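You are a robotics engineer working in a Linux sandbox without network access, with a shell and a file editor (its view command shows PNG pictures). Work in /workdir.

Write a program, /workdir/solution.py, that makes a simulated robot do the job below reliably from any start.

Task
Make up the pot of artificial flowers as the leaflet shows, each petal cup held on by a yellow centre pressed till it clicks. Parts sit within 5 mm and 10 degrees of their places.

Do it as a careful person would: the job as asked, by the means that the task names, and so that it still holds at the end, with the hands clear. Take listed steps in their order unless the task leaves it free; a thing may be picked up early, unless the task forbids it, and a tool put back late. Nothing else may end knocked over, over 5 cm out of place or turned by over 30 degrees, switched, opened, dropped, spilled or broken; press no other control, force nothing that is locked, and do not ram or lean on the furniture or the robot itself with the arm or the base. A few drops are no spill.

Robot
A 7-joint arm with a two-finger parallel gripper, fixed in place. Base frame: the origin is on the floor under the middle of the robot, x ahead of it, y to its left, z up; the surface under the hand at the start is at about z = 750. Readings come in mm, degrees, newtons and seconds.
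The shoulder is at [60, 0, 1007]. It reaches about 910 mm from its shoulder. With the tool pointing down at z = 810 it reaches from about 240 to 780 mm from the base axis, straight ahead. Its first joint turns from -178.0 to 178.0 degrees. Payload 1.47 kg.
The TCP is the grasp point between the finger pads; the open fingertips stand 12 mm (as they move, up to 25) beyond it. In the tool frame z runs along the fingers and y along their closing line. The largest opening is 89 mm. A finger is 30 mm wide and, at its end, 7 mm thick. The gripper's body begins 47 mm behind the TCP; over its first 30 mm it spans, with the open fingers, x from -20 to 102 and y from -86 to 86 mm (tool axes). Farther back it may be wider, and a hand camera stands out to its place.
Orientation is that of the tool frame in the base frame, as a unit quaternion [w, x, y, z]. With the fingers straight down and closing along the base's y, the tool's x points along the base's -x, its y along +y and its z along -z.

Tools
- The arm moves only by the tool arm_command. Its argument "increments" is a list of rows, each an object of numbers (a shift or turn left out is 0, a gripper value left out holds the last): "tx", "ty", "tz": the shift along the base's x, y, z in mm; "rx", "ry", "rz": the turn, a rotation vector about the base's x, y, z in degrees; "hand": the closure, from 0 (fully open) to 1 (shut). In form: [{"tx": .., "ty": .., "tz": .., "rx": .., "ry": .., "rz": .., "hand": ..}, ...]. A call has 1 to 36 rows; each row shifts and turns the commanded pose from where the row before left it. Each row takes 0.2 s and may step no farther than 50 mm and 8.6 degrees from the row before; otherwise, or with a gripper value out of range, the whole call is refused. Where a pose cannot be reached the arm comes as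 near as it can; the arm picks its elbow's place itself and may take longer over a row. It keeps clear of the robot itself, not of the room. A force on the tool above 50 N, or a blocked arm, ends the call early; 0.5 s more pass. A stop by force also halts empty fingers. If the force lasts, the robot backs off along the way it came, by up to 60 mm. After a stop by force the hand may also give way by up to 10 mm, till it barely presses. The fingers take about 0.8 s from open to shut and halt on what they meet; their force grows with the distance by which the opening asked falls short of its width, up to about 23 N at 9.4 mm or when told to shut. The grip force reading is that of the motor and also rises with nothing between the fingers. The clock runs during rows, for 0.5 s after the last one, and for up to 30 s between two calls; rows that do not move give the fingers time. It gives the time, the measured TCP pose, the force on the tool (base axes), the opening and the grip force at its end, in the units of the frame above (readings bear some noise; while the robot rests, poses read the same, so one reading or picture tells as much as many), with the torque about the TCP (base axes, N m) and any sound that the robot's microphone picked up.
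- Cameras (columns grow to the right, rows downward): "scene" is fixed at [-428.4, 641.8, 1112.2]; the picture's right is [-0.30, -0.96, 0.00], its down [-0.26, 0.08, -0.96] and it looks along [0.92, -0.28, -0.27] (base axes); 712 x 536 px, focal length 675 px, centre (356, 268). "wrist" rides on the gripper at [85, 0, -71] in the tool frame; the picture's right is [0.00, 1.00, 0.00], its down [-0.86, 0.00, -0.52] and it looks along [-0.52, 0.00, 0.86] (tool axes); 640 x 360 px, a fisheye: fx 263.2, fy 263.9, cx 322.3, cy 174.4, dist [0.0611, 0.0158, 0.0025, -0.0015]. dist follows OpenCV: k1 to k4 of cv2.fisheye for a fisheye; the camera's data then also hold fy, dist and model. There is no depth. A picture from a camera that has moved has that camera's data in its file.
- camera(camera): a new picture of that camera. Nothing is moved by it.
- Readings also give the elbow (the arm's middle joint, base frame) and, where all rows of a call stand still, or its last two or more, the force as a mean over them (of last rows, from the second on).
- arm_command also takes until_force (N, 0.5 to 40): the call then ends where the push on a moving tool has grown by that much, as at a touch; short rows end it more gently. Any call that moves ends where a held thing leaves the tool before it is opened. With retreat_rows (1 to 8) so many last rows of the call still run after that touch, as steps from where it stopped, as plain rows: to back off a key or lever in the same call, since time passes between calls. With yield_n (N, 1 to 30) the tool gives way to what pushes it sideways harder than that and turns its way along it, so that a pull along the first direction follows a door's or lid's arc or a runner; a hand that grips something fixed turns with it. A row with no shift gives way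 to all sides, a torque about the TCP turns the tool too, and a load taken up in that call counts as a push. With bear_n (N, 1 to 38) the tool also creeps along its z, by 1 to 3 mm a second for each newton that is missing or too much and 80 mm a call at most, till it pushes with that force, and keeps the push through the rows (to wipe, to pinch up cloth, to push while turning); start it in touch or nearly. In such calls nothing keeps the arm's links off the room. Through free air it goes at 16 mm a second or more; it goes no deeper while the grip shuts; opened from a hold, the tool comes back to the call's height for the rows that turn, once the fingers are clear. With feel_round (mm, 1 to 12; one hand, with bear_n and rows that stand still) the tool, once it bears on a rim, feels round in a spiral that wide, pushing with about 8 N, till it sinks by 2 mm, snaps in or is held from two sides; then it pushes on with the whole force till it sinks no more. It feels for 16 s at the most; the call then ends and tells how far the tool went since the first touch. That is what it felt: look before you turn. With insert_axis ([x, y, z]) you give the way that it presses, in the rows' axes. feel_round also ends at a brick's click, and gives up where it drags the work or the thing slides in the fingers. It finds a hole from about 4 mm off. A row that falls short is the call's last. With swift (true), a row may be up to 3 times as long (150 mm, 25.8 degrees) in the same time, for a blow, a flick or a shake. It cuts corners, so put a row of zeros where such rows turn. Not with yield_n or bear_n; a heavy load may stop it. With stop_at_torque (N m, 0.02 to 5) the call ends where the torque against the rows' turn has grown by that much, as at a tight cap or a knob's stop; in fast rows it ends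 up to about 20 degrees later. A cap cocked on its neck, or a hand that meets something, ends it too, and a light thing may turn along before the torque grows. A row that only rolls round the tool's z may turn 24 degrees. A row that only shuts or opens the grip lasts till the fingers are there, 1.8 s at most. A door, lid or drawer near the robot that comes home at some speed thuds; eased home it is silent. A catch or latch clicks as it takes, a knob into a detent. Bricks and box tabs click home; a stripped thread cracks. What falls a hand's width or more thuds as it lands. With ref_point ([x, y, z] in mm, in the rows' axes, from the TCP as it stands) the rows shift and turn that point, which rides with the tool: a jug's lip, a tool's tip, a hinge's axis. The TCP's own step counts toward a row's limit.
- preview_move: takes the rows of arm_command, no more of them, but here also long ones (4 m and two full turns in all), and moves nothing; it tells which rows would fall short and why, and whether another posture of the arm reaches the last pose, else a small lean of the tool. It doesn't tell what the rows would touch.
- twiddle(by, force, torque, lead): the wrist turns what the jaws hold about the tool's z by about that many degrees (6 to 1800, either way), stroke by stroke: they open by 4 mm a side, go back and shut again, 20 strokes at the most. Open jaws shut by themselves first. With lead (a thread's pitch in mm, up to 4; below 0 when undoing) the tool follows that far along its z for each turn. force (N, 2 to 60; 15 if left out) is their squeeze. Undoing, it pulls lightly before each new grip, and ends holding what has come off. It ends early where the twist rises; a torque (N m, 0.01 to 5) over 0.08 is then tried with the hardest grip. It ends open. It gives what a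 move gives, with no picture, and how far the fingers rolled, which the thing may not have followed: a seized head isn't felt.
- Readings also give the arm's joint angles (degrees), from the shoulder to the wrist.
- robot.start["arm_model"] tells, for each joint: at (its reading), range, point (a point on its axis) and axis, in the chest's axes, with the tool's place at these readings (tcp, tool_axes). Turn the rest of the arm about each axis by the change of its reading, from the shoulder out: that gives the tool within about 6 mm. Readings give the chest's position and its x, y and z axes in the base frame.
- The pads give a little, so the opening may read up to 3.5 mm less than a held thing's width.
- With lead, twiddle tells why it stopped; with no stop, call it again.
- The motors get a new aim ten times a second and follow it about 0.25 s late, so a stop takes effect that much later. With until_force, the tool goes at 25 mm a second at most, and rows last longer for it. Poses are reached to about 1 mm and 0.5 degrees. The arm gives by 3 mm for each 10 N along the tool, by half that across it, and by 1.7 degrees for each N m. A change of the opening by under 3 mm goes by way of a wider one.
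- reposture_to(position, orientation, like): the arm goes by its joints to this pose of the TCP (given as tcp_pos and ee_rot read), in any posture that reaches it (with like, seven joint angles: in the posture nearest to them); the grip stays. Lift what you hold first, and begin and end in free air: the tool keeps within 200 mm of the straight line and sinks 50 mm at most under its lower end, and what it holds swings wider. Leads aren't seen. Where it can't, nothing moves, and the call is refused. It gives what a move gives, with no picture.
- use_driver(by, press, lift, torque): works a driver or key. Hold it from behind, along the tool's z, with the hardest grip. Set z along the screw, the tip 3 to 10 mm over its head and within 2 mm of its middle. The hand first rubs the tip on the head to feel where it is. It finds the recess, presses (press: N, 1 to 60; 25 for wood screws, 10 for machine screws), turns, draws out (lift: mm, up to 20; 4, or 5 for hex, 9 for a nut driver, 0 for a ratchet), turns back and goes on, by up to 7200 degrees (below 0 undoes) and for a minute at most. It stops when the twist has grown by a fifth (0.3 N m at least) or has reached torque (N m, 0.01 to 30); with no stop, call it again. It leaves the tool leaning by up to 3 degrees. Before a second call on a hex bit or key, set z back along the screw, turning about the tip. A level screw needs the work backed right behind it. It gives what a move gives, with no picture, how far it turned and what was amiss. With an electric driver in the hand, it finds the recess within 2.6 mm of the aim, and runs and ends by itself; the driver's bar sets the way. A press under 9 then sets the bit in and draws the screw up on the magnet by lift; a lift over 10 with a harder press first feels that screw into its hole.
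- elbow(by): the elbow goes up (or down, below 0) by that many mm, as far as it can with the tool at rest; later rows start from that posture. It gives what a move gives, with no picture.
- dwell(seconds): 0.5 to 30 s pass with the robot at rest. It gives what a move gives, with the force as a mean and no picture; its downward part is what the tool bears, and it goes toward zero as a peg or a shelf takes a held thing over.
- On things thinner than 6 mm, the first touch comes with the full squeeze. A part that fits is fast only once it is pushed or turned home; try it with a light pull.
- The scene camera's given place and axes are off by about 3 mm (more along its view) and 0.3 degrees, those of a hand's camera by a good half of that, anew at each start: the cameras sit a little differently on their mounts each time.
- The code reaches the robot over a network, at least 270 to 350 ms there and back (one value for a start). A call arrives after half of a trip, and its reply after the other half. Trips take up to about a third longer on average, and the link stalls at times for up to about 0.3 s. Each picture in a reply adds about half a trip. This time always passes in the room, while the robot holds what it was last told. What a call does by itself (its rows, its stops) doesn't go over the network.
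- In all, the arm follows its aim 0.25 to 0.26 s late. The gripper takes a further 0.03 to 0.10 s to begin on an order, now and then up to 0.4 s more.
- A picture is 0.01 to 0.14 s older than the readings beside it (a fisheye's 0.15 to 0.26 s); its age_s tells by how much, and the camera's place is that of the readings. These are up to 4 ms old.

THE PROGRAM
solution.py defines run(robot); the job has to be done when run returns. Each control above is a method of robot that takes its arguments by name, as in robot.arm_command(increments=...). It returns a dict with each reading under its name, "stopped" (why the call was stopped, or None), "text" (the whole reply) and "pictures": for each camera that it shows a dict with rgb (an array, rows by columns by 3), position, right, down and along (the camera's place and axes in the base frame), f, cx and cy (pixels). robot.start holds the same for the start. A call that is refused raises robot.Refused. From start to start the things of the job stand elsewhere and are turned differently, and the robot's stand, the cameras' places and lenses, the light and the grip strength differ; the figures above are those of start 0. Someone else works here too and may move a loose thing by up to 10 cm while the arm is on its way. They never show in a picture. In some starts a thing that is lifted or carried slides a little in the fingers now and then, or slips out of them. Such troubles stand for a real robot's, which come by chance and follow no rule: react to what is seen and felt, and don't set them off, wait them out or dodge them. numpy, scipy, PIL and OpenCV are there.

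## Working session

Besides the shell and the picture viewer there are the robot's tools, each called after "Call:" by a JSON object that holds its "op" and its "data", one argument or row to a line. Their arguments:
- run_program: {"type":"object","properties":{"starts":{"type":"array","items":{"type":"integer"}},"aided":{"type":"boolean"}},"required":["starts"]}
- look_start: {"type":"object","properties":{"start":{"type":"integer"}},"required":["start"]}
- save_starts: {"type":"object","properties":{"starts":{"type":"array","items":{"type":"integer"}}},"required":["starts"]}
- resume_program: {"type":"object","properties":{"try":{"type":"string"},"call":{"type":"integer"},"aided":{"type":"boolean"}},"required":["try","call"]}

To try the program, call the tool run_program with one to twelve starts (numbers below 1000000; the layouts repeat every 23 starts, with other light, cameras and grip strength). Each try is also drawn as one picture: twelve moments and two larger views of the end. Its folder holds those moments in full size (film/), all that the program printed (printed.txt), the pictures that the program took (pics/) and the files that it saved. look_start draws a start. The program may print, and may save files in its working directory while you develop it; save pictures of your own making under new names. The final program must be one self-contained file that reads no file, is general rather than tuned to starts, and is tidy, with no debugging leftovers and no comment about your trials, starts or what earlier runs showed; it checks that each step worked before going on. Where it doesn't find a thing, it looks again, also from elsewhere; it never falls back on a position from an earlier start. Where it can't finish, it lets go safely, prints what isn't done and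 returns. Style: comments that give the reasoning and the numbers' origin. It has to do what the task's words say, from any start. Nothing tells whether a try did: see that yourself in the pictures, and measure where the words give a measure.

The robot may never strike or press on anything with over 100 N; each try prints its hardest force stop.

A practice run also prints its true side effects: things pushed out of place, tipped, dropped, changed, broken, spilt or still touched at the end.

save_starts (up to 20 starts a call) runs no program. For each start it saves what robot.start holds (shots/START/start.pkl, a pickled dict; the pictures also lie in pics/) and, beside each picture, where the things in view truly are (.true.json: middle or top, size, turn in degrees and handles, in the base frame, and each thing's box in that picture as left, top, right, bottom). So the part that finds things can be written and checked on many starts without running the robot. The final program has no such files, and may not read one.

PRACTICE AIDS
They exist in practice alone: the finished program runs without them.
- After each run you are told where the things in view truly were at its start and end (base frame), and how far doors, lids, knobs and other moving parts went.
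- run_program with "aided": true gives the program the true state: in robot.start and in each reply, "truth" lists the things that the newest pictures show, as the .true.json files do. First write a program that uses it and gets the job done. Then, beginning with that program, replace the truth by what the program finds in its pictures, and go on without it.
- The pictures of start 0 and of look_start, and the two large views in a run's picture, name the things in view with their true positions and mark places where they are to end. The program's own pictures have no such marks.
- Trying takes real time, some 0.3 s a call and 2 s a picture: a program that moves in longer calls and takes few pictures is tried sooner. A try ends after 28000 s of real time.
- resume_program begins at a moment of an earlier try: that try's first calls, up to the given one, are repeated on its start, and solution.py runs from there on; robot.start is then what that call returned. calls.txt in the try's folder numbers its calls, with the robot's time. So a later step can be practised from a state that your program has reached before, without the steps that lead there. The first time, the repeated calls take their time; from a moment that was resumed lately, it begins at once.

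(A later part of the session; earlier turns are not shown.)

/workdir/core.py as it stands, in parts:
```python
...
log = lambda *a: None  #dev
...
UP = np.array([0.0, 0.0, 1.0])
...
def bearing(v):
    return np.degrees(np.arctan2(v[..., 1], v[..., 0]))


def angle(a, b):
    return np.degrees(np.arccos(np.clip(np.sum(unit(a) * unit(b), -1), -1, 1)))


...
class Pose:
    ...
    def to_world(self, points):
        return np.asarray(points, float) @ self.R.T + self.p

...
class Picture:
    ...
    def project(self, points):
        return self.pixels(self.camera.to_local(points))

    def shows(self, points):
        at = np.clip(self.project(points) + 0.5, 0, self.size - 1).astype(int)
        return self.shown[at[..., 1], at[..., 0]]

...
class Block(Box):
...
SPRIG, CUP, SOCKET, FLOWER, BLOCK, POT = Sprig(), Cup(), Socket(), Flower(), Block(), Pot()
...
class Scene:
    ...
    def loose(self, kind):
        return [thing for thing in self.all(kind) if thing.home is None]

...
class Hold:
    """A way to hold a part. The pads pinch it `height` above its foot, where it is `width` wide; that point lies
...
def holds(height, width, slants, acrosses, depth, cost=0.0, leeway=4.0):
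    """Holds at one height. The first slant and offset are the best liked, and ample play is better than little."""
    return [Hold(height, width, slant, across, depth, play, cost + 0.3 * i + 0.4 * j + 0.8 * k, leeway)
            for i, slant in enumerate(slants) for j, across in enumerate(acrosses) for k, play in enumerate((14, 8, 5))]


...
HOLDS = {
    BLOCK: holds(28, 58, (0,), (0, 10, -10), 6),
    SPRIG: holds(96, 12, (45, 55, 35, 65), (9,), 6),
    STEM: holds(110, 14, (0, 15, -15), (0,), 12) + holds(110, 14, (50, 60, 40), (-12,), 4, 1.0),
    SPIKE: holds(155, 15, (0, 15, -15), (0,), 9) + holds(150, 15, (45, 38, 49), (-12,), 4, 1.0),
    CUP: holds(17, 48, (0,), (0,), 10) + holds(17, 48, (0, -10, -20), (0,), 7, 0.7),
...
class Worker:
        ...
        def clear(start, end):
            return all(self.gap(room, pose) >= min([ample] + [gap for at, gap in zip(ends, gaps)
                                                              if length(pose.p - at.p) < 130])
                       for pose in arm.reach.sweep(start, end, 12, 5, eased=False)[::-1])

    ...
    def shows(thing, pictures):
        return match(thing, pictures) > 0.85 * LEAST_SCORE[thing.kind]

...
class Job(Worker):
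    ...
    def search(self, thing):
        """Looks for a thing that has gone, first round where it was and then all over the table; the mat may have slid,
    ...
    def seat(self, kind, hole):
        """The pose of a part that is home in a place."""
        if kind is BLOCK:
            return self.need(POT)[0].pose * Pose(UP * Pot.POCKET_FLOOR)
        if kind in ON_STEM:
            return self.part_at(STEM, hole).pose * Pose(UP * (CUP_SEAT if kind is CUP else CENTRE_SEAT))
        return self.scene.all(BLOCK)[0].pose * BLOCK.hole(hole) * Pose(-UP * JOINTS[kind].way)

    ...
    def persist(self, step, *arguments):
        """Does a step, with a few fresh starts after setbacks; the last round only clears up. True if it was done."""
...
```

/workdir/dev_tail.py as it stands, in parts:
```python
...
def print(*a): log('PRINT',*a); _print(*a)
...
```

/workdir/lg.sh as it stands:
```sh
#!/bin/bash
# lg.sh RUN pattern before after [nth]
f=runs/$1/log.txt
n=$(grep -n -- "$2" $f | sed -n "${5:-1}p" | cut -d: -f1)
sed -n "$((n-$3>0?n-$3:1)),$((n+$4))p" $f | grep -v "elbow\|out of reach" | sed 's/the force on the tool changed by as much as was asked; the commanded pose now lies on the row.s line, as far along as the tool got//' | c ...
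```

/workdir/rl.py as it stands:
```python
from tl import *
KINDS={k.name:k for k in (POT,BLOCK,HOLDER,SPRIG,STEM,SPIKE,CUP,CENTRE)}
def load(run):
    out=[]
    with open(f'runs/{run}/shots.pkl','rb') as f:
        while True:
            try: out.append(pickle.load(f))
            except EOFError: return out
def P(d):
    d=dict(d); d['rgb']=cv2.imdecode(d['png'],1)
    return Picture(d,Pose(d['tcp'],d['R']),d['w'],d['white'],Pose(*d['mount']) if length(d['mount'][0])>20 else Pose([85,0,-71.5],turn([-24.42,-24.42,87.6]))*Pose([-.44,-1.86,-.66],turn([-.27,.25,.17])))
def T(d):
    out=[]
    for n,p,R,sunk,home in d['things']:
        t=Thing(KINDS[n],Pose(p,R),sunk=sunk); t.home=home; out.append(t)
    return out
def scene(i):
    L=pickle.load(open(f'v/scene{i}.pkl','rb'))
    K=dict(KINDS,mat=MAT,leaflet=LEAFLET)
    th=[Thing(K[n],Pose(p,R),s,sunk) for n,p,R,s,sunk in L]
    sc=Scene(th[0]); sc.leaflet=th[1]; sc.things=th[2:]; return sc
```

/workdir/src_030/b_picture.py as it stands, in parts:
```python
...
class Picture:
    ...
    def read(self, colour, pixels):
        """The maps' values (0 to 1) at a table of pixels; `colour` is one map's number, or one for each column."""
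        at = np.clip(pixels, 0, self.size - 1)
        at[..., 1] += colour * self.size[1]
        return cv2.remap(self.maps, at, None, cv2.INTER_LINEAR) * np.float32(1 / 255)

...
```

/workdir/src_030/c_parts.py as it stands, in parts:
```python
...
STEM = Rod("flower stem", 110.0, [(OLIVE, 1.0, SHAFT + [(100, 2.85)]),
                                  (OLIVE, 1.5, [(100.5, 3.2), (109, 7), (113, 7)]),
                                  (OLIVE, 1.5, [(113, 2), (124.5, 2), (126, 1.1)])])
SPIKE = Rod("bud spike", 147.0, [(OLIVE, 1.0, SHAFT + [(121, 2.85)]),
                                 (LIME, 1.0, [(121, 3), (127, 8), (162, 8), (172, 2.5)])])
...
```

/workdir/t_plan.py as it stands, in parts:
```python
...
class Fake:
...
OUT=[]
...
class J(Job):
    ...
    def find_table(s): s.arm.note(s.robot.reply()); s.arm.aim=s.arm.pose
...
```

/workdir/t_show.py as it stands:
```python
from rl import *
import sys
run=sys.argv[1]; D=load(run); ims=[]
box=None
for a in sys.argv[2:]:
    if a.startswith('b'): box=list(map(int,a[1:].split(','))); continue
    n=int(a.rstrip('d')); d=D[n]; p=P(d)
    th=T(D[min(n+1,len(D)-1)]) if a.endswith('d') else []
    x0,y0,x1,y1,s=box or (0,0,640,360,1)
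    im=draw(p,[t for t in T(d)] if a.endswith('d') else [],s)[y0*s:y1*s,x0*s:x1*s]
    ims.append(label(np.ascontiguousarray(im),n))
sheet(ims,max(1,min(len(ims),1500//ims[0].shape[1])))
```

View /workdir/v/a.png

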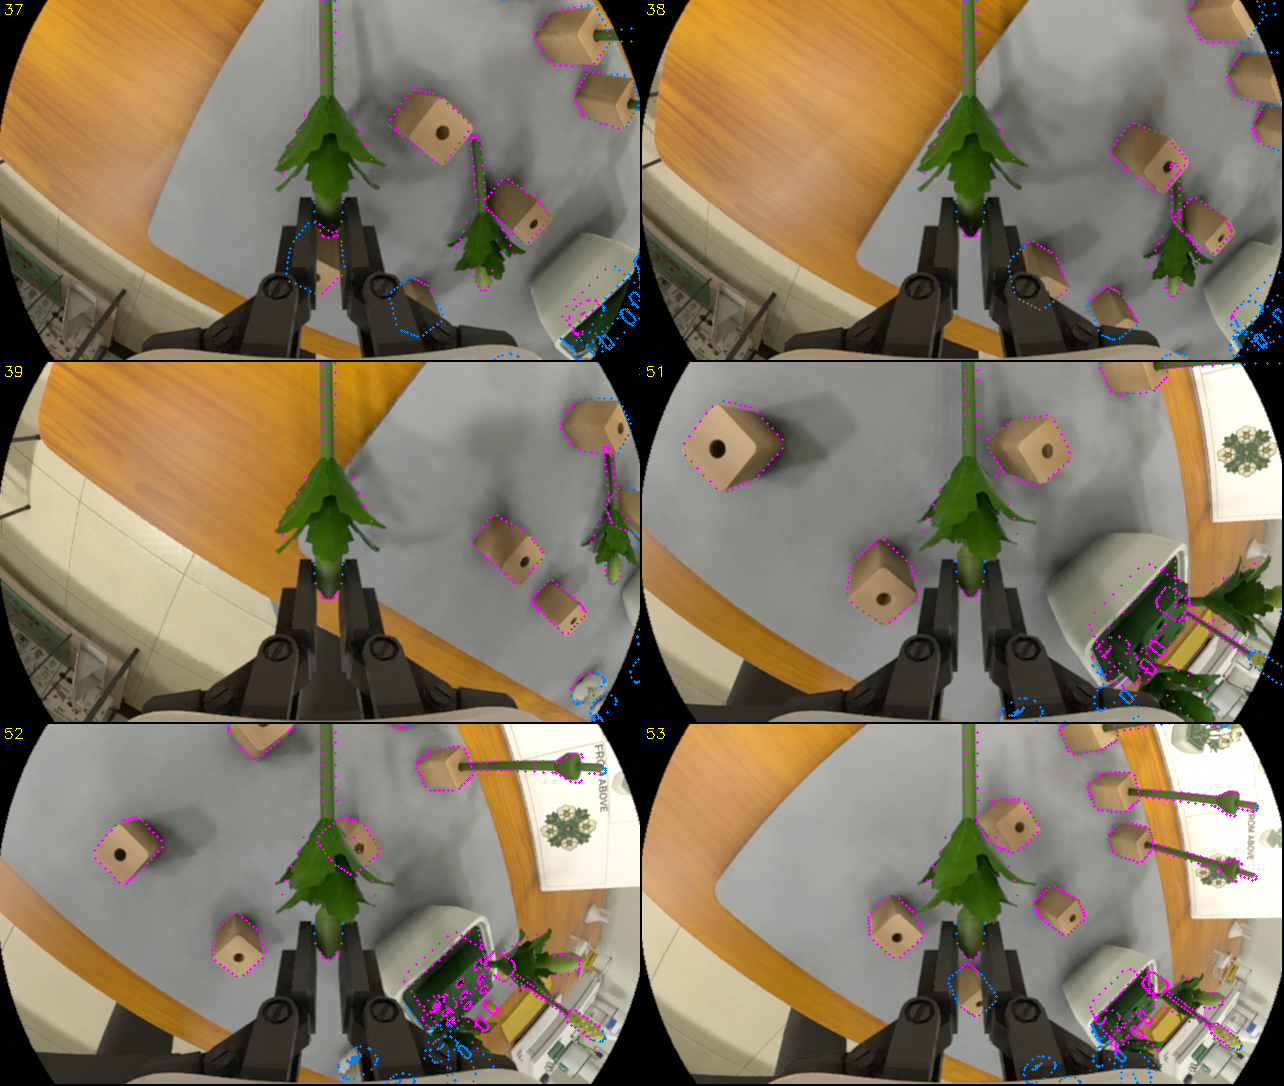

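```bash
cd /workdir && python - <<'EOF'
from rl import *
D=load('030_start115'); p=P(D[37])
def row(h):
    return p.project(p.tool.to_world(h.pose.p)).round(), bool(p.shows(p.tool.to_world(h.pose.p)))
for s in (35,45,55,57,59,61,63,65): print('sprig',s,row(Hold(96,12,s,9,6,14,0,4)))
for k in (STEM,SPIKE):
    for h in HOLDS[k][::3]: print(k.name,h.name,row(h))
EOF
sed -n '/^class Foot/,/^class /p' src/c_parts.py; grep -h " grasp (96 " runs/0[23]*/log.txt | awk '{print $5}' | sort | uniq -c
```

```text
sprig 35 (array([326.,  57.], dtype=float32), True)
sprig 45 (array([327.,  36.], dtype=float32), True)
sprig 55 (array([327.,  16.], dtype=float32), True)
sprig 57 (array([328.,  12.], dtype=float32), True)
sprig 59 (array([328.,   8.], dtype=float32), True)
sprig 61 (array([328.,   4.], dtype=float32), True)
sprig 63 (array([328.,  -0.], dtype=float32), False)
sprig 65 (array([328.,  -4.], dtype=float32), False)
flower stem (110, 0, 0, 12, 14) (array([325., 137.], dtype=float32), True)
flower stem (110, 15, 0, 12, 14) (array([326., 103.], dtype=float32), True)
flower stem (110, -15, 0, 12, 14) (array([325., 171.], dtype=float32), True)
flower stem (110, 50, -12, 4, 14) (array([327.,  44.], dtype=float32), True)
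flower stem (110, 60, -12, 4, 14) (array([327.,  24.], dtype=float32), True)
flower stem (110, 40, -12, 4, 14) (array([326.,  64.], dtype=float32), True)
bud spike (155, 0, 0, 9, 14) (array([325., 117.], dtype=float32), True)
bud spike (155, 15, 0, 9, 14) (array([325.,  76.], dtype=float32), True)
bud spike (155, -15, 0, 9, 14) (array([324., 157.], dtype=float32), True)
bud spike (150, 45, -12, 4, 14) (array([326.,  10.], dtype=float32), True)
bud spike (150, 38, -12, 4, 14) (array([326.,  29.], dtype=float32), True)
bud spike (150, 49, -12, 4, 14) (array([326.,  -2.], dtype=float32), False)
class Foot(Kind):
    """The end of a shaft, alone or with the rest of its outline. Pairs across the shaft count for it above the foot
    and against it beyond, so that a fit cannot gain by leaving out a faint end."""
    round = True

    def __init__(self, rod, alone=False):
        super().__init__(rod.name, rod.height, rod.middle, rod.balls)
        self.rod, self.alone = rod, alone

    def edges(self, eye, slack):
        slant = max(angle(eye, UP), 12.0)
        end = min(height - radius / np.tan(np.radians(slant)) for height, radius in SHAFT)
        steps = np.tile(np.arange(-5.5, 6), 2)
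        axis = UP * (end + steps[:, None] * slack / sin(slant))
        foot = Edges(axis, axis + np.repeat(heading([90, 270]), 12, 0) * (4 + slack), OLIVE, 2 * np.sign(steps))
        return foot if self.alone else Edges.joined([foot, self.rod.edges(eye, slack)])


class Sprig(Rod):
      1 -110
      1 -130
      1 -77
      2 -95
      3 110
      1 35
    203 45
     42 55
     45 65
      4 77
```

```bash
cd /workdir && W=200 ./lg.sh 030_start134 "does not go in" 42 14 1 | grep -v " held \|stem <" ; echo; ./lg.sh 030_start134 "refused" 8 8 1
```

```text
c388 p108 push petal cup foot [0.6 0.4 1.8] force [-0.0 -0.2 -0.5] True ()
c392 p109 == flower centre (1 0)
c398 p111 inspect <centre [510.5 205.6 770.5] t0.0 b0 s0.90> moved [-0.2 0.2 0.0] scores (0.90 0.90)
c398 p111 fetch <centre [510.5 205.6 770.5] t0.0 b0 s0.90> cost 2.29 1.86 (0.51 0.51 0.51 0.51)
c401 p112 pregrasp <centre [510.5 205.6 770.5] t0.0 b0 s0.90> scores (0.90 0.90 0.89)
c407 p112 grasp (18 24 9 4 14) width 12.30 force [1.0 0.2 -0.1] err [-0.4 0.2 -0.4]
c418 p115 push flower centre foot [-0.9 0.1 10.0] force [-1.0 -0.7 -1.6] True ()
c438 p117 push flower centre foot [-0.6 0.1 10.4] force [-0.1 0.2 -1.4] True ()
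c447 p119 push flower centre foot [0.8 -0.7 2.5] force [-0.6 0.6 -2.0] True ()
c458 p121 push flower centre foot [-2.0 -0.6 10.4] force [-0.0 -0.8 -1.1] True ()
c465 p123 push flower centre foot [0.3 0.8 9.9] force [-1.0 -0.8 -0.3] True ()
c472 p125 push flower centre foot [-0.8 -1.7 9.6] force [-0.9 0.1 -1.6] True ()
c481 p127 push flower centre foot [0.6 -0.1 1.8] force [-0.8 0.6 -1.1] True ()
c493 p129 push flower centre foot [-1.7 -2.4 9.6] force [-0.3 0.7 -2.0] True ()
c502 p131 push flower centre foot [2.8 -3.1 0.9] force [-0.8 -0.5 -1.3] True ()
c515 p133 push flower centre foot [-2.3 0.9 9.1] force [-0.9 0.0 -1.0] True ()
c516 p133 PRINT Setback: the flower centre does not go in.
c520 p133 put down flower centre [313.8 313.2 759.5] 0.00 at [0.4 -0.4 0.2] True
c527 p135 inspect <centre [312.9 315.1 770.5] t0.0 b0 s0.96> moved [-0.9 1.9 -1.5] scores (0.94 0.99)
c527 p135 == flower centre (1 0)
c531 p137 inspect <centre [313.1 315.1 770.5] t0.0 b0 s0.98> moved [0.2 0.0 0.0] scores (0.96 0.98)
c531 p137 fetch <centre [313.1 315.1 770.5] t0.0 b0 s0.98> cost 2.27 1.85 (0.42 0.42 0.42 0.42)
c534 p138 pregrasp <centre [313.1 315.1 770.5] t0.0 b0 s0.98> scores (0.96 0.98 0.94)
c542 p138 grasp (18 24 9 4 14) width 12.50 force [-0.6 0.0 0.6] err [-0.3 0.4 -0.6]
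c554 p141    >> (heard: snap stopped in row 24: )
c554 p141 push flower centre foot [-1.0 -0.7 -0.8] force [0.2 -0.2 -0.4] True (heard: snap)
c558 p142 check <centre [358.6 497.9 932.9] t19.2 b44 s0.88> [-0.1 0.0 0.0]
c558 p142 == flower centre (0 1)

c646 p166 pregrasp <spike [474.8 386.2 848.3] t0.7 b2 s0.68> scores (0.68 0.72 0.66)
c648 p166 grasp (155 0 0 9 14) width 14.80 force [-0.2 0.4 -0.7] err [-0.7 -0.0 -0.3]
c652 p167 held <spike [448.9 361.7 897.4] t0.8 b34 s0.64> foot [0.5 0.3 0.3] turn 0.10 (0.64 0.65) shows 0.59
c654 p167 travel: reposture True [318.8 459.8 1029.0] [442.7 369.1 1149.4] (175.30 -40.00 -90.40 64.40 -42.60 109.40 -51.90)
c656 p167 PRINT Setback: the robot refused a move (it found no way there; nothing moved).
c658 p167 travel: reposture True [467.0 104.2 853.1] [467.0 103.1 808.8] (112.30 -92.80 -100.30 102.50 -29.10 87.20 -98.90)
c664 p167 put down bud spike [374.2 229.8 759.5] 66.00 at [-0.4 0.2 -9.2] False
c671 p169 inspect <spike [422.9 165.0 760.5] t90.0 b-54 s0.94> moved [5.0 -6.0 -58.8] scores (0.94 0.94)
c675 p171 inspect <spike [422.8 164.4 761.3] t89.9 b-54 s0.92> moved [-0.2 -0.5 0.9] scores (0.93 0.91)
c675 p171 == bud spike (0 0)
c679 p173 inspect <spike [422.7 164.6 761.0] t89.9 b-53 s0.91> moved [-0.1 0.2 -0.2] scores (0.92 0.90)
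c679 p173 fetch <spike [422.7 164.6 761.0] t89.9 b-53 s0.91> cost 3.67 0.00 (3.67)
```

```bash
cd /workdir && python - <<'EOF'
import glob,re,collections
C=collections.defaultdict(list)
for f in sorted(glob.glob('runs/0[23]*/log.txt')):
    L=open(f).read().split('\n')
    for i,l in enumerate(L):
        m=re.search(r' grasp \(96 (\d+) 9 ',l)
        if m:
            ev=[]
            for k in L[i+1:i+40]:
                if ' push ' in k: ev.append('P' if 'True' in k and float(re.search(r'foot \[(.*?)\]',k).group(1).split()[2])<6 else 'x')
                if 'PRINT' in k: ev.append(k[-22:])
                if 'put down' in k: ev.append('down')
                if ' == ' in k or 'inspect' in k: break
            C[(f[5:8] if m.group(1)=='65' else '',m.group(1))].append(''.join(ev))
for k in sorted(C): print(k,dict(collections.Counter(C[k])))
EOF
sed -n '/^class Sprig/,/^class Socket/p' src/c_parts.py; sed -n '/def shows/,/def /p' src/b_picture.py
```

```text
('', '35') {' missed the leaf sprig': 1}
('', '45') {'P': 191, 'xxxP': 2, 'xP': 5, ' missed the leaf sprig': 2, 'ed out of the fingers.': 3}
('', '55') {'P': 36, 'ed out of the fingers.': 3, 'xP': 3}
('023', '65') {'P': 5, ' missed the leaf sprig': 1}
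('024', '65') {'P': 6, 'xP': 1}
('026', '65') {'P': 1}
('027', '65') {'P': 6, 'xP': 1}
('028', '65') {'P': 8}
('029', '65') {'P': 9}
('030', '65') {'t show in the fingers.down': 2, 'P': 4, 'xP': 1}
class Sprig(Rod):
    LEAVES = np.array([[46, 4], [58, 11], [72, 20], [86, 25.0]])

    def __init__(self):
        super().__init__("leaf sprig", 66.0, [(OLIVE, 1.0, [(0, 1.3), (3, 2.9), (46, 2.9)]),
                                              (LIME, 1.0, [(84, 4.5), (89, 6), (98, 6), (105, 2.5)])])
        self.core = self.balls
        self.balls = np.concatenate([self.core, shell_balls(self.LEAVES, 4.0, 7.0)])

    def edges(self, eye, slack):
        """The leaves have no steady outline: they count as green near the axis and nothing green well beyond it."""
        heights = np.tile(np.arange(54, 80, 6.0), 2)[:, None]
        sides = np.repeat(heading([90, 270]), len(heights) // 2, 0) * np.interp(heights, *self.LEAVES.T)
        leaves = Edges(heights * UP + 0.35 * sides, heights * UP + sides + unit(sides) * 9, GREEN, 0.7)
        solid = super().edges(eye, slack)
        return Edges.joined([solid.only(np.abs(solid.outer[:, 2] - 66) > 22), leaves])


class Socket(Kind):
    def shows(self, points):
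        at = np.clip(self.project(points) + 0.5, 0, self.size - 1).astype(int)
        return self.shown[at[..., 1], at[..., 0]]

    def read(self, colour, pixels):
```

```bash
cd /workdir && W=200 ./lg.sh 030_start134 "does not go in" 42 0 1 | grep  " held \|stem <\|push\|>>" ; python t_show.py 030_start134 b220,100,420,300,2 113d 114d 115d 118d 119d 127d 131d 140d 141d
```

```text
c376 p105 held <cup [349.7 329.7 795.5] t0.1 b-77 s0.51> foot [0.1 -0.3 0.0] turn 0.39 (0.51 0.49) shows 0.51
c382 p108 held <cup [365.4 412.5 967.6] t19.2 b-46 s0.48> foot [-0.0 -0.2 -0.1] turn 0.34 (0.48 0.46) shows 0.48
c382 p108 stem <stem [341.4 437.4 868.4] t18.4 b-45 s0.90> tip moved [-0.5 1.2 0.3] (0.97 0.98 0.99)
c388 p108 push petal cup foot [0.6 0.4 1.8] force [-0.0 -0.2 -0.5] True ()
c392 p109 stem <flower [341.4 437.5 868.4] t18.3 b-45 s0.51> tip moved [0.0 0.2 0.0] (0.30)
c409 p113 held <centre [510.3 206.2 796.4] t0.5 b-143 s0.65> foot [0.1 0.0 -0.0] turn 0.51 (0.65 0.65) shows 0.65
c413 p115 held <centre [364.3 508.3 969.8] t25.8 b41 s0.84> foot [2.0 0.2 -2.3] turn 7.16 (0.76 0.84) shows 0.84
c413 p115 stem <flower [342.8 482.4 868.5] t19.5 b43 s0.54> tip moved [1.9 -0.7 0.1] (0.42 0.53)
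c418 p115 push flower centre foot [-0.9 0.1 10.0] force [-1.0 -0.7 -1.6] True ()
c424 p117 held <centre [369.6 506.2 969.0] t19.5 b42 s0.89> foot [-0.3 -0.0 -0.3] turn 0.17 (0.89 0.89) shows 0.89
c424 p117 stem <flower [342.9 482.0 868.6] t19.2 b42 s0.50> tip moved [0.1 -0.8 0.2] (0.38 0.48)
c438 p117 push flower centre foot [-0.6 0.1 10.4] force [-0.1 0.2 -1.4] True ()
c443 p119 held <centre [369.7 504.3 969.3] t19.6 b42 s0.89> foot [0.1 -0.1 0.0] turn 0.25 (0.89 0.89) shows 0.89
c443 p119 stem <flower [342.7 482.4 868.9] t19.2 b43 s0.50> tip moved [-0.6 0.8 0.2] (0.37 0.50)
c447 p119 push flower centre foot [0.8 -0.7 2.5] force [-0.6 0.6 -2.0] True ()
c452 p121 held <centre [367.6 506.9 968.4] t19.3 b43 s0.89> foot [-0.0 0.1 -0.0] turn 0.17 (0.89 0.89) shows 0.89
c452 p121 stem <flower [343.5 482.9 869.0] t20.2 b43 s0.50> tip moved [1.7 1.0 -0.2] (0.35 0.53)
c458 p121 push flower centre foot [-2.0 -0.6 10.4] force [-0.0 -0.8 -1.1] True ()
c463 p123 held <centre [370.4 508.2 969.0] t20.0 b43 s0.89> foot [0.1 0.0 0.0] turn 0.25 (0.89 0.89) shows 0.89
c463 p123 stem <flower [343.6 482.8 869.4] t20.1 b42 s0.50> tip moved [0.3 -0.4 0.4] (0.36 0.51)
c465 p123 push flower centre foot [0.3 0.8 9.9] force [-1.0 -0.8 -0.3] True ()
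c470 p125 held <centre [369.4 507.9 968.7] t19.9 b41 s0.89> foot [-0.0 0.0 -0.0] turn 0.28 (0.89 0.88) shows 0.89
c470 p125 stem <flower [343.7 482.7 869.6] t20.0 b41 s0.50> tip moved [0.2 -0.3 0.2] (0.39 0.53)
c472 p125 push flower centre foot [-0.8 -1.7 9.6] force [-0.9 0.1 -1.6] True ()
c477 p127 held <centre [369.9 507.7 968.5] t20.2 b41 s0.88> foot [0.3 0.1 0.2] turn 0.04 (0.88 0.88) shows 0.88
c477 p127 stem <flower [343.4 482.7 869.4] t19.8 b42 s0.50> tip moved [-0.7 0.1 -0.1] (0.35 0.51)
c481 p127 push flower centre foot [0.6 -0.1 1.8] force [-0.8 0.6 -1.1] True ()
c486 p129 held <centre [371.4 508.1 968.8] t19.9 b42 s0.89> foot [-0.0 -0.0 -0.1] turn 0.12 (0.89 0.89) shows 0.89
c486 p129 stem <flower [343.8 482.4 869.6] t19.8 b40 s0.50> tip moved [0.8 -0.8 0.1] (0.38 0.47)
c493 p129 push flower centre foot [-1.7 -2.4 9.6] force [-0.3 0.7 -2.0] True ()
c498 p131 held <centre [370.8 505.4 968.5] t20.0 b40 s0.87> foot [0.1 -0.0 0.1] turn 0.21 (0.87 0.87) shows 0.87
c498 p131 stem <flower [343.5 482.6 869.8] t19.7 b42 s0.50> tip moved [-0.7 0.4 0.3] (0.35 0.49)
c502 p131 push flower centre foot [2.8 -3.1 0.9] force [-0.8 -0.5 -1.3] True ()
c507 p133 held <centre [368.9 507.2 970.0] t19.7 b43 s0.89> foot [-0.1 0.0 -0.0] turn 0.21 (0.89 0.89) shows 0.89
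c507 p133 stem <flower [343.2 483.0 869.8] t19.7 b44 s0.49> tip moved [-0.8 1.0 -0.0] (0.36 0.51)
c515 p133 push flower centre foot [-2.3 0.9 9.1] force [-0.9 0.0 -1.0] True ()
```

View /workdir/v/a.png

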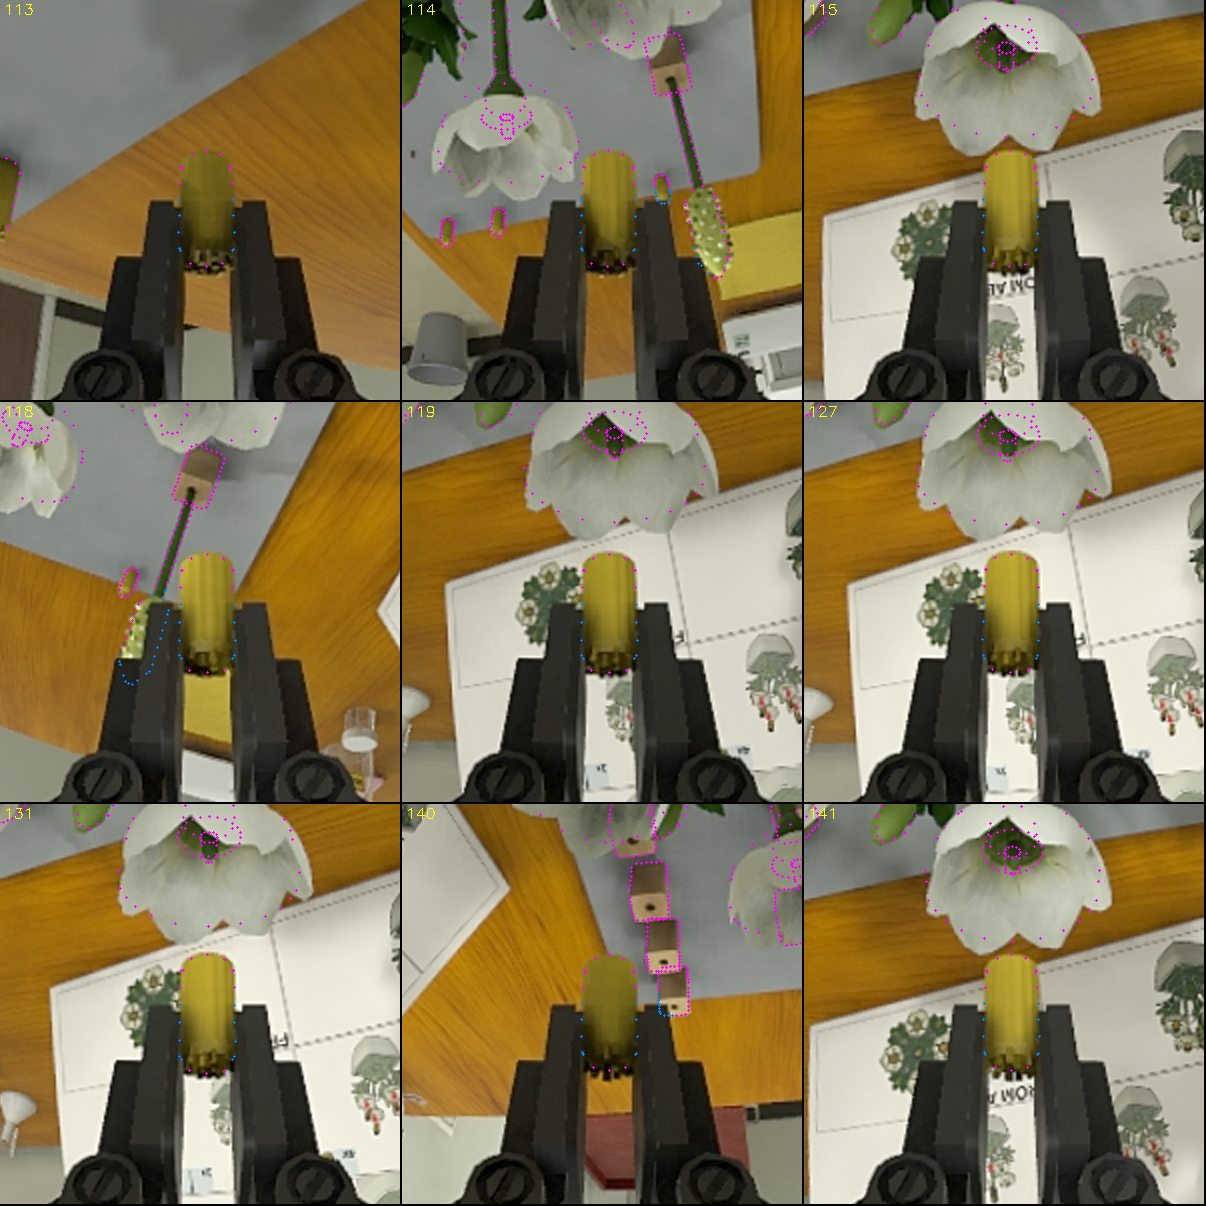

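```bash
cd /workdir && python - <<'EOF'
import glob,re,collections,numpy as np
S=[];N=[];miss=0
for f in sorted(glob.glob('runs/0[23]*/log.txt')):
    L=open(f).read().split('\n')
    for i,l in enumerate(L):
        m=re.search(r'push flower centre foot \[(.*?)\] force \[(.*?)\] (\w+) (.*)',l)
        if m:
            z=float(m.group(1).split()[2])
            if 'snap' in m.group(4): S.append(z)
            elif z<7: N.append((f[5:-8],l.split()[1],m.group(1),m.group(2),m.group(3)))
            else: miss+=1
print(len(S),np.percentile(S,[0,5,50,95,100]),miss)
for n in N: print(n)
# slid decisions for short parts
for f in sorted(glob.glob('runs/0[23]*/log.txt')):
    L=open(f).read().split('\n')
    for i,l in enumerate(L):
        m=re.search(r'held <(centre|cup) .* foot \[(.*?)\] turn (\S+) \((\S+) (\S+)\)',l)
        if m and float(m.group(5))>float(m.group(4))+.05:
            nx=[re.search(r'foot \[(.*?)\]',k).group(1).split()[2]+('S' if 'snap' in k else '') for k in L[i+1:i+45] if ' push ' in k][:4]
            print(f[5:-8],l.split()[1],m.groups(),nx)
EOF
```

```text
267 [-0.8   0.13  1.    1.8   2.5 ] 36
('027_start21', 'p189', '0.5 -2.5 0.4', '0.4 0.5 -0.9', 'True')
('027_start21', 'p203', '1.4 -1.0 4.8', '-1.2 -0.0 -0.5', 'True')
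('027_start21', 'p213', '-1.6 -1.6 1.1', '-0.2 -0.1 -0.9', 'True')
('027_start21', 'p215', '1.8 -1.9 0.8', '1.1 -0.2 -0.8', 'True')
('027_start21', 'p227', '1.2 -0.6 0.7', '0.3 0.0 -1.0', 'True')
('027_start21', 'p229', '1.3 -1.8 0.3', '-0.4 0.8 -0.3', 'True')
('030_start134', 'p119', '0.8 -0.7 2.5', '-0.6 0.6 -2.0', 'True')
('030_start134', 'p127', '0.6 -0.1 1.8', '-0.8 0.6 -1.1', 'True')
('030_start134', 'p131', '2.8 -3.1 0.9', '-0.8 -0.5 -1.3', 'True')Traceback (most recent call last):
  File "<stdin>", line 20, in <module>
IndexError: list index out of range
```

```bash
cd /workdir && python - <<'EOF'
import glob,re,collections,numpy as np
for f in sorted(glob.glob('runs/0[23]*/log.txt')):
    L=open(f).read().split('\n')
    for i,l in enumerate(L):
        m=re.search(r'held <(centre|cup) .* foot \[(.*?)\] turn (\S+) \((\S+) (\S+)\)',l)
        if m and float(m.group(5))>float(m.group(4))+.05:
            nx=[]
            for k in L[i+1:i+60]:
                if ' == ' in k: break
                if ' push ' in k: nx.append(re.search(r'foot \[(.*?)\]',k).group(1).split()[-1]+('S' if 'snap' in k else ''))
            pv=[re.search(r'turn \S+ \((\S+)',k).group(1) for k in L[max(0,i-8):i] if ' held <'+m.group(1) in k]
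            print(f[5:-8],l.split()[1],m.groups(),'prev',pv[-1:],nx[:6])
EOF
```

```text
022_start7 p85 ('centre', '-0.9 -0.4 0.2', '3.59', '0.73', '0.88') prev [] ['0.4S']
022_start7 p98 ('centre', '-1.7 0.8 0.5', '6.69', '0.73', '0.86') prev [] []
022_start7 p158 ('centre', '1.6 -0.0 0.5', '3.23', '0.67', '0.82') prev ['0.76'] ['0.2', '0.3', '-0.8']
023_start10 p121 ('centre', '1.8 0.4 -0.2', '4.73', '0.58', '0.68') prev [] []
023_start21 p144 ('centre', '0.0 0.0 0.0', '0.00', '0.00', '0.74') prev ['0.85'] []
024_start1 p122 ('centre', '0.1 -0.8 0.4', '0.31', '0.77', '0.83') prev [] ['0.6S']
024_start11 p93 ('cup', '3.7 0.7 3.3', '12.13', '0.35', '0.46') prev [] ['1.6']
024_start14 p90 ('cup', '-2.5 -0.2 2.3', '11.57', '0.52', '0.58') prev [] ['0.6']
027_start20 p131 ('centre', '-0.0 0.0 0.0', '0.00', '0.71', '0.77') prev ['0.78'] ['0.8S']
027_start20 p138 ('centre', '0.0 0.0 0.0', '0.00', '0.00', '0.78') prev ['0.78'] ['1.8S']
028_start51 p136 ('centre', '0.0 0.0 0.0', '0.00', '0.00', '0.66') prev ['0.83'] ['1.3S']
029_start11 p109 ('cup', '3.6 2.4 -6.3', '8.52', '0.28', '0.34') prev [] ['7.2']
029_start14 p122 ('cup', '3.2 0.9 -9.7', '13.24', '0.11', '0.17') prev [] []
029_start17 p130 ('centre', '-3.0 -0.4 4.3', '14.51', '0.78', '0.85') prev [] []
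029_start2 p169 ('centre', '-0.0 -0.0 0.0', '0.00', '0.00', '0.69') prev ['0.83'] ['1.2S']
029_start22 p202 ('centre', '0.0 -0.0 0.0', '0.00', '0.00', '0.61') prev ['0.88'] ['0.9S']
029_start5 p128 ('cup', '3.8 -0.3 -10.3', '1.95', '0.29', '0.48') prev ['0.50'] ['19.5', '18.8', '18.4', '18.6', '17.6', '17.9']
029_start9 p110 ('cup', '3.9 0.5 -8.3', '11.19', '0.21', '0.27') prev ['0.20'] []
030_start133 p152 ('centre', '-1.5 -0.6 3.0', '1.84', '0.00', '0.54') prev [] ['-0.4S']
030_start134 p115 ('centre', '2.0 0.2 -2.3', '7.16', '0.76', '0.84') prev ['0.65'] ['10.0', '10.4', '2.5', '10.4', '9.9', '9.6']
030_start137 p120 ('centre', '-0.0 0.0 0.0', '0.00', '0.00', '0.67') prev ['0.83'] ['0.3S']
```

```bash
cd /workdir && python - <<'EOF'
from rl import *
D=load('030_start134')
for i in range(158,172): d=D[i]; print(i,d['call'],np.round(d['tcp']),np.round(d['joints']),np.round(d['elbow']),'lean',round(angle(d['R'][:,2],-UP)),'yaw',round(bearing(d['R'][:,0])))
EOF
sed -n '640,668p' runs/030_start134/calls.txt | cut -c1-150; grep -n "^c6[3-6]" runs/030_start134/log.txt | grep ">>" | cut -c1-260; grep -c "travel: reposture" runs/0[23]*/log.txt | grep -v ":0"
```

```text
158 613 [392. 101. 829.] [ 59. -16. -42. 157. -37.  33. -41.] [  64.  -60. 1297.] lean 11 yaw 89
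159 616 [403. 107. 839.] [ 77. -28. -74. 154.  -6.  33. -80.] [  78. -136. 1272.] lean 24 yaw 90
160 621 [403. 126. 824.] [ 85. -26. -79. 154.  -4.  28. -81.] [ 102. -122. 1277.] lean 24 yaw 90
161 623 [ 343.  387. 1010.] [ 176.  -37. -102.   88.  -27.   98.   14.] [ 249.   36. 1236.] lean 17 yaw 62
162 626 [372. 408. 996.] [149. -74. -79. 108. -36.  70. -55.] [ 325. -101. 1101.] lean 42 yaw 129
163 635 [386. 402. 998.] [150. -73. -80. 104. -34.  73. -57.] [ 326.  -95. 1104.] lean 42 yaw 127
164 639 [500. 381. 986.] [175. -60. -94.  69. -48. 101.   6.] [ 319.   31. 1151.] lean 12 yaw 61
165 642 [458. 392. 987.] [168. -57. -84.  92. -65.  95. -37.] [ 308.    0. 1169.] lean 9 yaw 119
166 646 [476. 386. 979.] [ 173.  -36. -112.   89.  -33.   79.  -56.] [ 251.   23. 1233.] lean 1 yaw 120
167 652 [450. 362. 982.] [ 164.  -29. -107.   98.  -29.   76.  -57.] [ 227.    3. 1256.] lean 1 yaw 120
168 669 [457. 146. 921.] [ 22.   3.  -5. 120.   7.  69. -47.] [ 127.   22. 1295.] lean 14 yaw 61
169 671 [379. 169. 911.] [ 15. -30.  21. 160. -16.  32. 139.] [ -46.   -7. 1286.] lean 25 yaw -92
170 673 [440. 164. 882.] [ 25.   1.   0. 130.  -5.  56.  -1.] [ 107.   24. 1297.] lean 8 yaw 30
171 675 [429. 139. 882.] [ 19. -10.  -1. 144.   7.  42. 133.] [6.000e+01 1.000e+00 1.305e+03] lean 7 yaw -120
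640 1363.5 s elbow
641 1367.2 s arm_command
642 1367.6 s camera
643 1369.0 s arm_command
644 1370.6 s elbow
645 1372.0 s arm_command
646 1372.3 s camera
647 1376.0 s arm_command
648 1377.4 s arm_command
649 1380.8 s arm_command
650 1382.0 s elbow
651 1383.4 s arm_command
652 1383.8 s camera
653 1385.3 s elbow
654 1388.1 s arm_command
655 1389.1 s arm_command
656 1390.1 s arm_command
657 1394.5 s elbow
658 1399.6 s arm_command
659 1401.3 s arm_command
660 1404.5 s arm_command
661 1407.6 s reposture_to
662 1414.5 s arm_command
663 1416.4 s arm_command
664 1419.8 s arm_command
665 1421.1 s arm_command
666 1422.7 s arm_command
667 1424.4 s arm_command
668 1430.5 s arm_command
235:c631 p162    >> (heard: snap stopped in row 21: the force on the tool changed by as much as was asked; the commanded pose now lies on the row's line, as far along as the tool got)
239:c640 p164    >> (out of reach, approached as far as the arm can: row 1)
242:c644 p165    >> (out of reach, approached as far as the arm can: row 1)
245:c650 p166    >> (out of reach, approached as far as the arm can: row 1)
247:c653 p167    >> (out of reach, approached as far as the arm can: row 1)
248:c654 p167    >> (out of reach, approached as far as the arm can: row 9 (row 9: joint 1 at its end (1 is at the shoulder); short by 31.0 mm and 0.0 degrees))
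250:c655 p167    >> (out of reach, approached as far as the arm can: row 1 (row 1: joint 1 at its end (1 is at the shoulder); short by 22.0 mm and 0.0 degrees))
252:c657 p167    >> (out of reach, approached as far as the arm can: row 1)
runs/022_start7/log.txt:1
runs/023_start21/log.txt:3
runs/023_start9/log.txt:2
runs/024_start11/log.txt:1
runs/024_start14/log.txt:7
runs/024_start18/log.txt:1
runs/024_start8/log.txt:1
runs/026_start16/log.txt:1
runs/026_start19/log.txt:4
runs/027_start10/log.txt:1
runs/027_start14/log.txt:4
runs/027_start2/log.txt:5
runs/027_start3/log.txt:2
runs/027_start6/log.txt:1
runs/027_start7/log.txt:1
runs/028_start46/log.txt:1
runs/028_start54/log.txt:2
runs/029_start0/log.txt:2
runs/029_start1/log.txt:2
runs/029_start11/log.txt:1
runs/029_start4/log.txt:2
runs/029_start5/log.txt:2
runs/029_start7/log.txt:1
runs/030_start128/log.txt:1
runs/030_start133/log.txt:1
runs/030_start134/log.txt:2
```

```bash
cd /workdir && grep -h "travel: reposture" runs/02[4-9]*/log.txt runs/030*/log.txt | cut -c1-150 | awk '{$1="";$3="";$4="";print}' | head -45; python - <<'EOF'
from rl import *
import glob
A=[]
for r in sorted(glob.glob('runs/030*'))+sorted(glob.glob('runs/028*')):
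    try: D=load(r[5:])
    except Exception: continue
    J=np.array([d['joints'] for d in D]); a=np.abs(J[:,2]); E=np.array([d['elbow'] for d in D])
    print(r[5:],len(a),[(a>t).sum() for t in (30,45,60,90)],'j1max',np.abs(J[:,0]).max().round(),'elbow min',E[:,2].min().round())
EOF
```

```text
 p50   True [376.0 523.5 939.8] [462.2 442.8 947.9] (175.30 -60.00 -91.10 88.30 -66.50 88.30 -14.80)
 p110   True [211.5 -91.9 964.1] [213.5 -91.1 955.6] (133.50 66.00 -175.20 163.90 11.40 83.70 -57.70)
 p142   True [229.3 241.0 988.6] [248.7 122.7 1003.1] (117.20 117.80 -152.90 153.10 52.60 124.10 -32.90)
 p231   True [195.9 241.0 996.3] [218.1 174.9 1007.7] (127.20 113.40 -149.80 146.70 51.90 126.80 -22.30)
 p231   True [240.9 196.1 988.6] [198.8 160.7 1039.9] (125.80 112.00 -157.90 144.90 45.60 127.30 -24.70)
 p231   True [272.5 151.1 988.6] [200.9 136.1 1070.2] (123.10 106.90 -162.70 143.10 41.30 124.70 -29.40)
 p251   True [668.0 -320.6 934.1] [686.0 -261.5 938.3] (-175.30 -69.40 93.40 61.00 91.10 103.20 -112.20)
 p255   True [272.2 196.1 982.7] [255.3 74.9 996.8] (-60.60 -115.70 27.90 159.20 49.20 115.60 -36.50)
 p41   False [245.3 514.1 866.5] [409.0 402.6 955.9] (49.10 62.00 10.00 24.40 -12.60 130.90 -22.30)
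 p149   True [298.5 399.9 1003.3] [339.0 379.2 1004.3] (175.30 -46.20 -88.20 92.40 -45.80 106.10 74.10)
 p173   False [564.3 138.3 830.7] [597.8 433.4 844.5] (49.90 71.80 -20.70 26.20 1.50 90.10 -17.20)
 p77   True [-103.0 471.7 988.6] [-87.1 459.9 992.3] (138.10 -4.00 -20.60 120.60 -28.60 59.20 87.50)
 p77   True [-103.0 471.7 988.6] [-105.9 478.0 1010.3] (164.00 -2.90 -46.70 116.00 -24.90 58.50 73.30)
 p382   True [-78.1 495.4 982.7] [-62.3 481.5 988.2] (146.30 -2.50 -30.40 121.40 -37.50 57.00 92.00)
 p382   True [-78.1 495.4 982.7] [-77.2 496.1 1003.1] (156.40 -1.30 -41.40 117.60 -32.10 55.90 77.90)
 p78   False [195.5 695.9 932.7] [220.4 744.4 924.9] (74.60 67.70 3.60 22.40 5.30 77.50 144.70)
 p157   True [229.7 241.1 988.6] [249.8 123.1 1005.1] (117.80 117.00 -152.70 152.90 52.50 123.40 -32.50)
 p172   True [249.9 111.2 988.6] [260.0 74.3 984.4] (-60.00 -115.70 29.60 161.50 51.70 115.40 -39.30)
 p188   True [184.5 41.1 1005.9] [212.3 10.3 997.9] (-70.10 -95.60 21.80 157.80 33.50 115.40 -59.10)
 p197   True [249.6 311.2 988.6] [282.9 149.2 1002.9] (119.80 117.50 -147.40 152.70 62.00 119.30 -27.60)
 p49   True [569.4 354.8 830.9] [565.7 361.7 862.4] (175.20 -77.50 -93.40 61.60 -59.40 97.40 159.30)
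 p153   True [219.0 86.5 988.6] [233.3 -27.6 974.3] (-72.80 -97.10 22.80 165.00 38.60 106.40 -64.10)
 p213   True [250.3 70.4 988.6] [250.7 -15.0 977.3] (-70.10 -101.00 25.50 165.00 43.10 105.90 -58.80)
 p221   True [188.2 84.3 996.3] [219.5 -37.8 981.6] (-76.00 -91.30 18.40 163.60 34.70 106.90 -67.90)
 p245   True [165.4 83.9 1017.0] [213.6 14.4 998.4] (-74.10 -91.10 22.00 156.70 34.70 118.10 -62.10)
 p164   True [426.2 127.7 812.2] [423.0 108.0 800.6] (-16.70 -3.40 30.40 157.20 114.60 23.40 -24.70)
 p204   False [560.1 52.3 1011.4] [534.6 -201.4 815.3] (-4.30 41.90 -3.00 89.40 -35.90 83.50 141.30)
 p129   True [458.6 445.9 995.6] [429.9 457.0 1004.0] (175.50 -55.10 -89.80 83.60 -52.90 88.20 21.30)
 p202   True [485.7 76.0 996.3] [487.0 77.0 1003.9] (7.10 -19.70 4.00 135.80 -2.20 47.70 12.60)
 p75   True [82.2 481.0 840.3] [61.6 481.5 854.8] (51.50 6.90 44.70 137.10 -66.30 33.30 113.00)
 p124   True [607.5 308.7 827.4] [607.3 310.5 1001.7] (22.40 60.40 12.30 18.10 2.30 112.40 -30.50)
 p141   True [463.4 242.9 833.3] [460.1 237.9 830.7] (174.70 -42.40 -147.20 90.70 -176.50 -52.80 -126.40)
 p73   True [13.2 323.9 1005.5] [57.3 359.8 1043.7] (148.40 -38.20 -24.80 143.20 -59.50 83.60 138.00)
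 p73   True [13.2 323.9 1005.5] [5.5 377.8 1042.5] (133.60 -35.10 -15.20 142.90 -47.70 64.70 95.10)
 p101   True [165.3 -110.9 988.6] [169.5 28.2 971.9] (19.90 -92.90 8.70 167.60 -1.00 100.10 20.10)
 p192   True [169.8 89.1 988.6] [196.2 -97.7 988.3] (-82.90 -90.00 5.40 167.70 29.20 97.70 -76.50)
 p151   True [457.8 276.5 1037.7] [455.7 267.9 805.6] (36.90 18.20 -10.20 123.30 33.10 46.10 -31.00)
 p50   True [495.4 543.9 832.2] [495.6 545.2 836.3] (56.30 61.30 -9.30 44.50 4.80 76.90 -57.30)
 p182   False [328.4 552.1 868.5] [475.6 393.2 1005.1] (24.00 63.90 25.70 21.20 16.10 124.30 63.30)
 p69   True [19.0 301.8 1004.7] [62.1 330.6 1041.9] (-9.60 49.20 143.80 141.70 -62.00 103.10 142.10)
 p69   True [19.0 301.8 1004.7] [4.3 364.6 1048.0] (144.30 -38.70 -22.00 141.50 -48.90 72.20 92.40)
 p39   True [421.1 329.0 1037.5] [340.4 321.3 805.3] (90.50 10.30 -39.40 137.50 2.00 34.60 92.10)
 p53   True [64.6 571.3 811.5] [66.8 574.2 816.0] (60.60 39.50 29.50 92.40 -3.50 59.90 -109.00)
 p46   True [76.7 499.4 810.1] [87.1 498.7 866.2] (-55.20 -17.60 162.50 128.80 -75.70 59.00 41.00)
 p167   True [318.8 459.8 1029.0] [442.7 369.1 1149.4] (175.30 -40.00 -90.40 64.40 -42.60 109.40 -51.90)
030_start115 152 [np.int64(21), np.int64(11), np.int64(6), np.int64(1)] j1max 118.0 elbow min 1094.0
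030_start124 157 [np.int64(24), np.int64(7), np.int64(2), np.int64(0)] j1max 92.0 elbow min 1134.0
030_start125 142 [np.int64(22), np.int64(5), np.int64(0), np.int64(0)] j1max 116.0 elbow min 1119.0
030_start126 141 [np.int64(38), np.int64(12), np.int64(2), np.int64(0)] j1max 105.0 elbow min 1093.0
030_start127 144 [np.int64(45), np.int64(17), np.int64(4), np.int64(0)] j1max 97.0 elbow min 1143.0
030_start128 184 [np.int64(52), np.int64(25), np.int64(3), np.int64(0)] j1max 137.0 elbow min 1089.0
030_start129 147 [np.int64(29), np.int64(10), np.int64(5), np.int64(0)] j1max 56.0 elbow min 1095.0
030_start130 143 [np.int64(34), np.int64(13), np.int64(8), np.int64(0)] j1max 76.0 elbow min 971.0
030_start132 166 [np.int64(41), np.int64(10), np.int64(5), np.int64(0)] j1max 114.0 elbow min 1088.0
030_start133 162 [np.int64(78), np.int64(43), np.int64(35), np.int64(29)] j1max 118.0 elbow min 1069.0
030_start134 180 [np.int64(74), np.int64(46), np.int64(35), np.int64(23)] j1max 176.0 elbow min 1101.0
030_start137 152 [np.int64(23), np.int64(4), np.int64(1), np.int64(0)] j1max 80.0 elbow min 1092.0
028_start46 159 [np.int64(55), np.int64(22), np.int64(7), np.int64(0)] j1max 127.0 elbow min 1109.0
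028_start47 151 [np.int64(72), np.int64(23), np.int64(11), np.int64(5)] j1max 92.0 elbow min 990.0
028_start48 146 [np.int64(39), np.int64(20), np.int64(9), np.int64(4)] j1max 156.0 elbow min 1072.0
028_start49 141 [np.int64(36), np.int64(11), np.int64(8), np.int64(0)] j1max 55.0 elbow min 1089.0
028_start50 151 [np.int64(33), np.int64(17), np.int64(5), np.int64(0)] j1max 108.0 elbow min 1065.0
028_start51 160 [np.int64(45), np.int64(21), np.int64(7), np.int64(0)] j1max 103.0 elbow min 1080.0
028_start52 193 [np.int64(22), np.int64(6), np.int64(0), np.int64(0)] j1max 104.0 elbow min 1163.0
028_start53 148 [np.int64(41), np.int64(25), np.int64(17), np.int64(13)] j1max 145.0 elbow min 1069.0
028_start54 155 [np.int64(26), np.int64(14), np.int64(3), np.int64(1)] j1max 125.0 elbow min 1093.0
028_start62 143 [np.int64(34), np.int64(11), np.int64(2), np.int64(0)] j1max 109.0 elbow min 1091.0
028_start66 149 [np.int64(26), np.int64(2), np.int64(0), np.int64(0)] j1max 119.0 elbow min 1103.0
028_start67 144 [np.int64(24), np.int64(8), np.int64(2), np.int64(0)] j1max 57.0 elbow min 1090.0
```

```bash
cd /workdir && L="0 1 3 4 5 6 7 8 9 10 11 12 13 14 15 16 17 18 19 20 21 22"; cat > t_spr.py <<'EOF'
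from t_plan import *
s=int(sys.argv[1]); HOLDS[SPRIG]=holds(96, 12, (45, 55, 35, s), (9,), 6)
for i in map(int,sys.argv[2:]):
    OUT.clear(); r=Fake(); j=J(r); j.scene=sc=scene(i); j.find_table()
    t=sc.loose(BLOCK)[0]; t.pose=j.seat(BLOCK,(0,0)); t.home=(0,0)
    for h in Block.CORNERS: j.persist(j.fill,SPRIG,h)
    o=' '.join(OUT); print(i,o.count('->t'),o.count('NUDGED'),o.count('(96, %d'%s),o.count('!!'),end=' | ',flush=True)
EOF
(timeout 570 python t_spr.py 65 $L > v/s65.txt 2>&1 &); timeout 570 python t_spr.py 60 $L > v/s60.txt 2>&1; sleep 5; cat v/s65.txt; echo; cat v/s60.txt
```

```text
0 0 0 2 0 | 1 2 0 0 0 | 3 1 0 1 0 | 4 2 0 0 0 | 5 2 0 0 0 | 6 1 0 0 0 | 7 3 0 0 0 | 8 2 1 0 0 | 9 2 1 0 0 | 10 1 0 0 0 | 11 1 0 1 0 | 12 1 0 0 0 | 13 2 0 1 0 | 14 0 0 0 0 | 15 1 0 0 0 | 16 1 0 0 0 | 17 1 0 1 0 | 18 0 0 2 0 | 19 2 0 0 0 | 20 2 0 0 0 | 21 1 0 1 0 | 22 2 0 2 0 | 
0 1 0 1 0 | 1 2 0 0 0 | 3 1 0 1 0 | 4 2 0 0 0 | 5 2 0 0 0 | 6 1 0 0 0 | 7 3 0 0 0 | 8 2 1 0 0 | 9 2 1 0 0 | 10 1 0 0 0 | 11 1 0 1 0 | 12 1 0 0 0 | 13 2 0 1 0 | 14 0 0 0 0 | 15 1 0 0 0 | 16 1 0 0 0 | 17 1 0 0 0 | 18 0 0 1 0 | 19 2 0 0 0 | 20 2 0 0 0 | 21 2 0 0 0 | 22 2 0 2 0 | 
```

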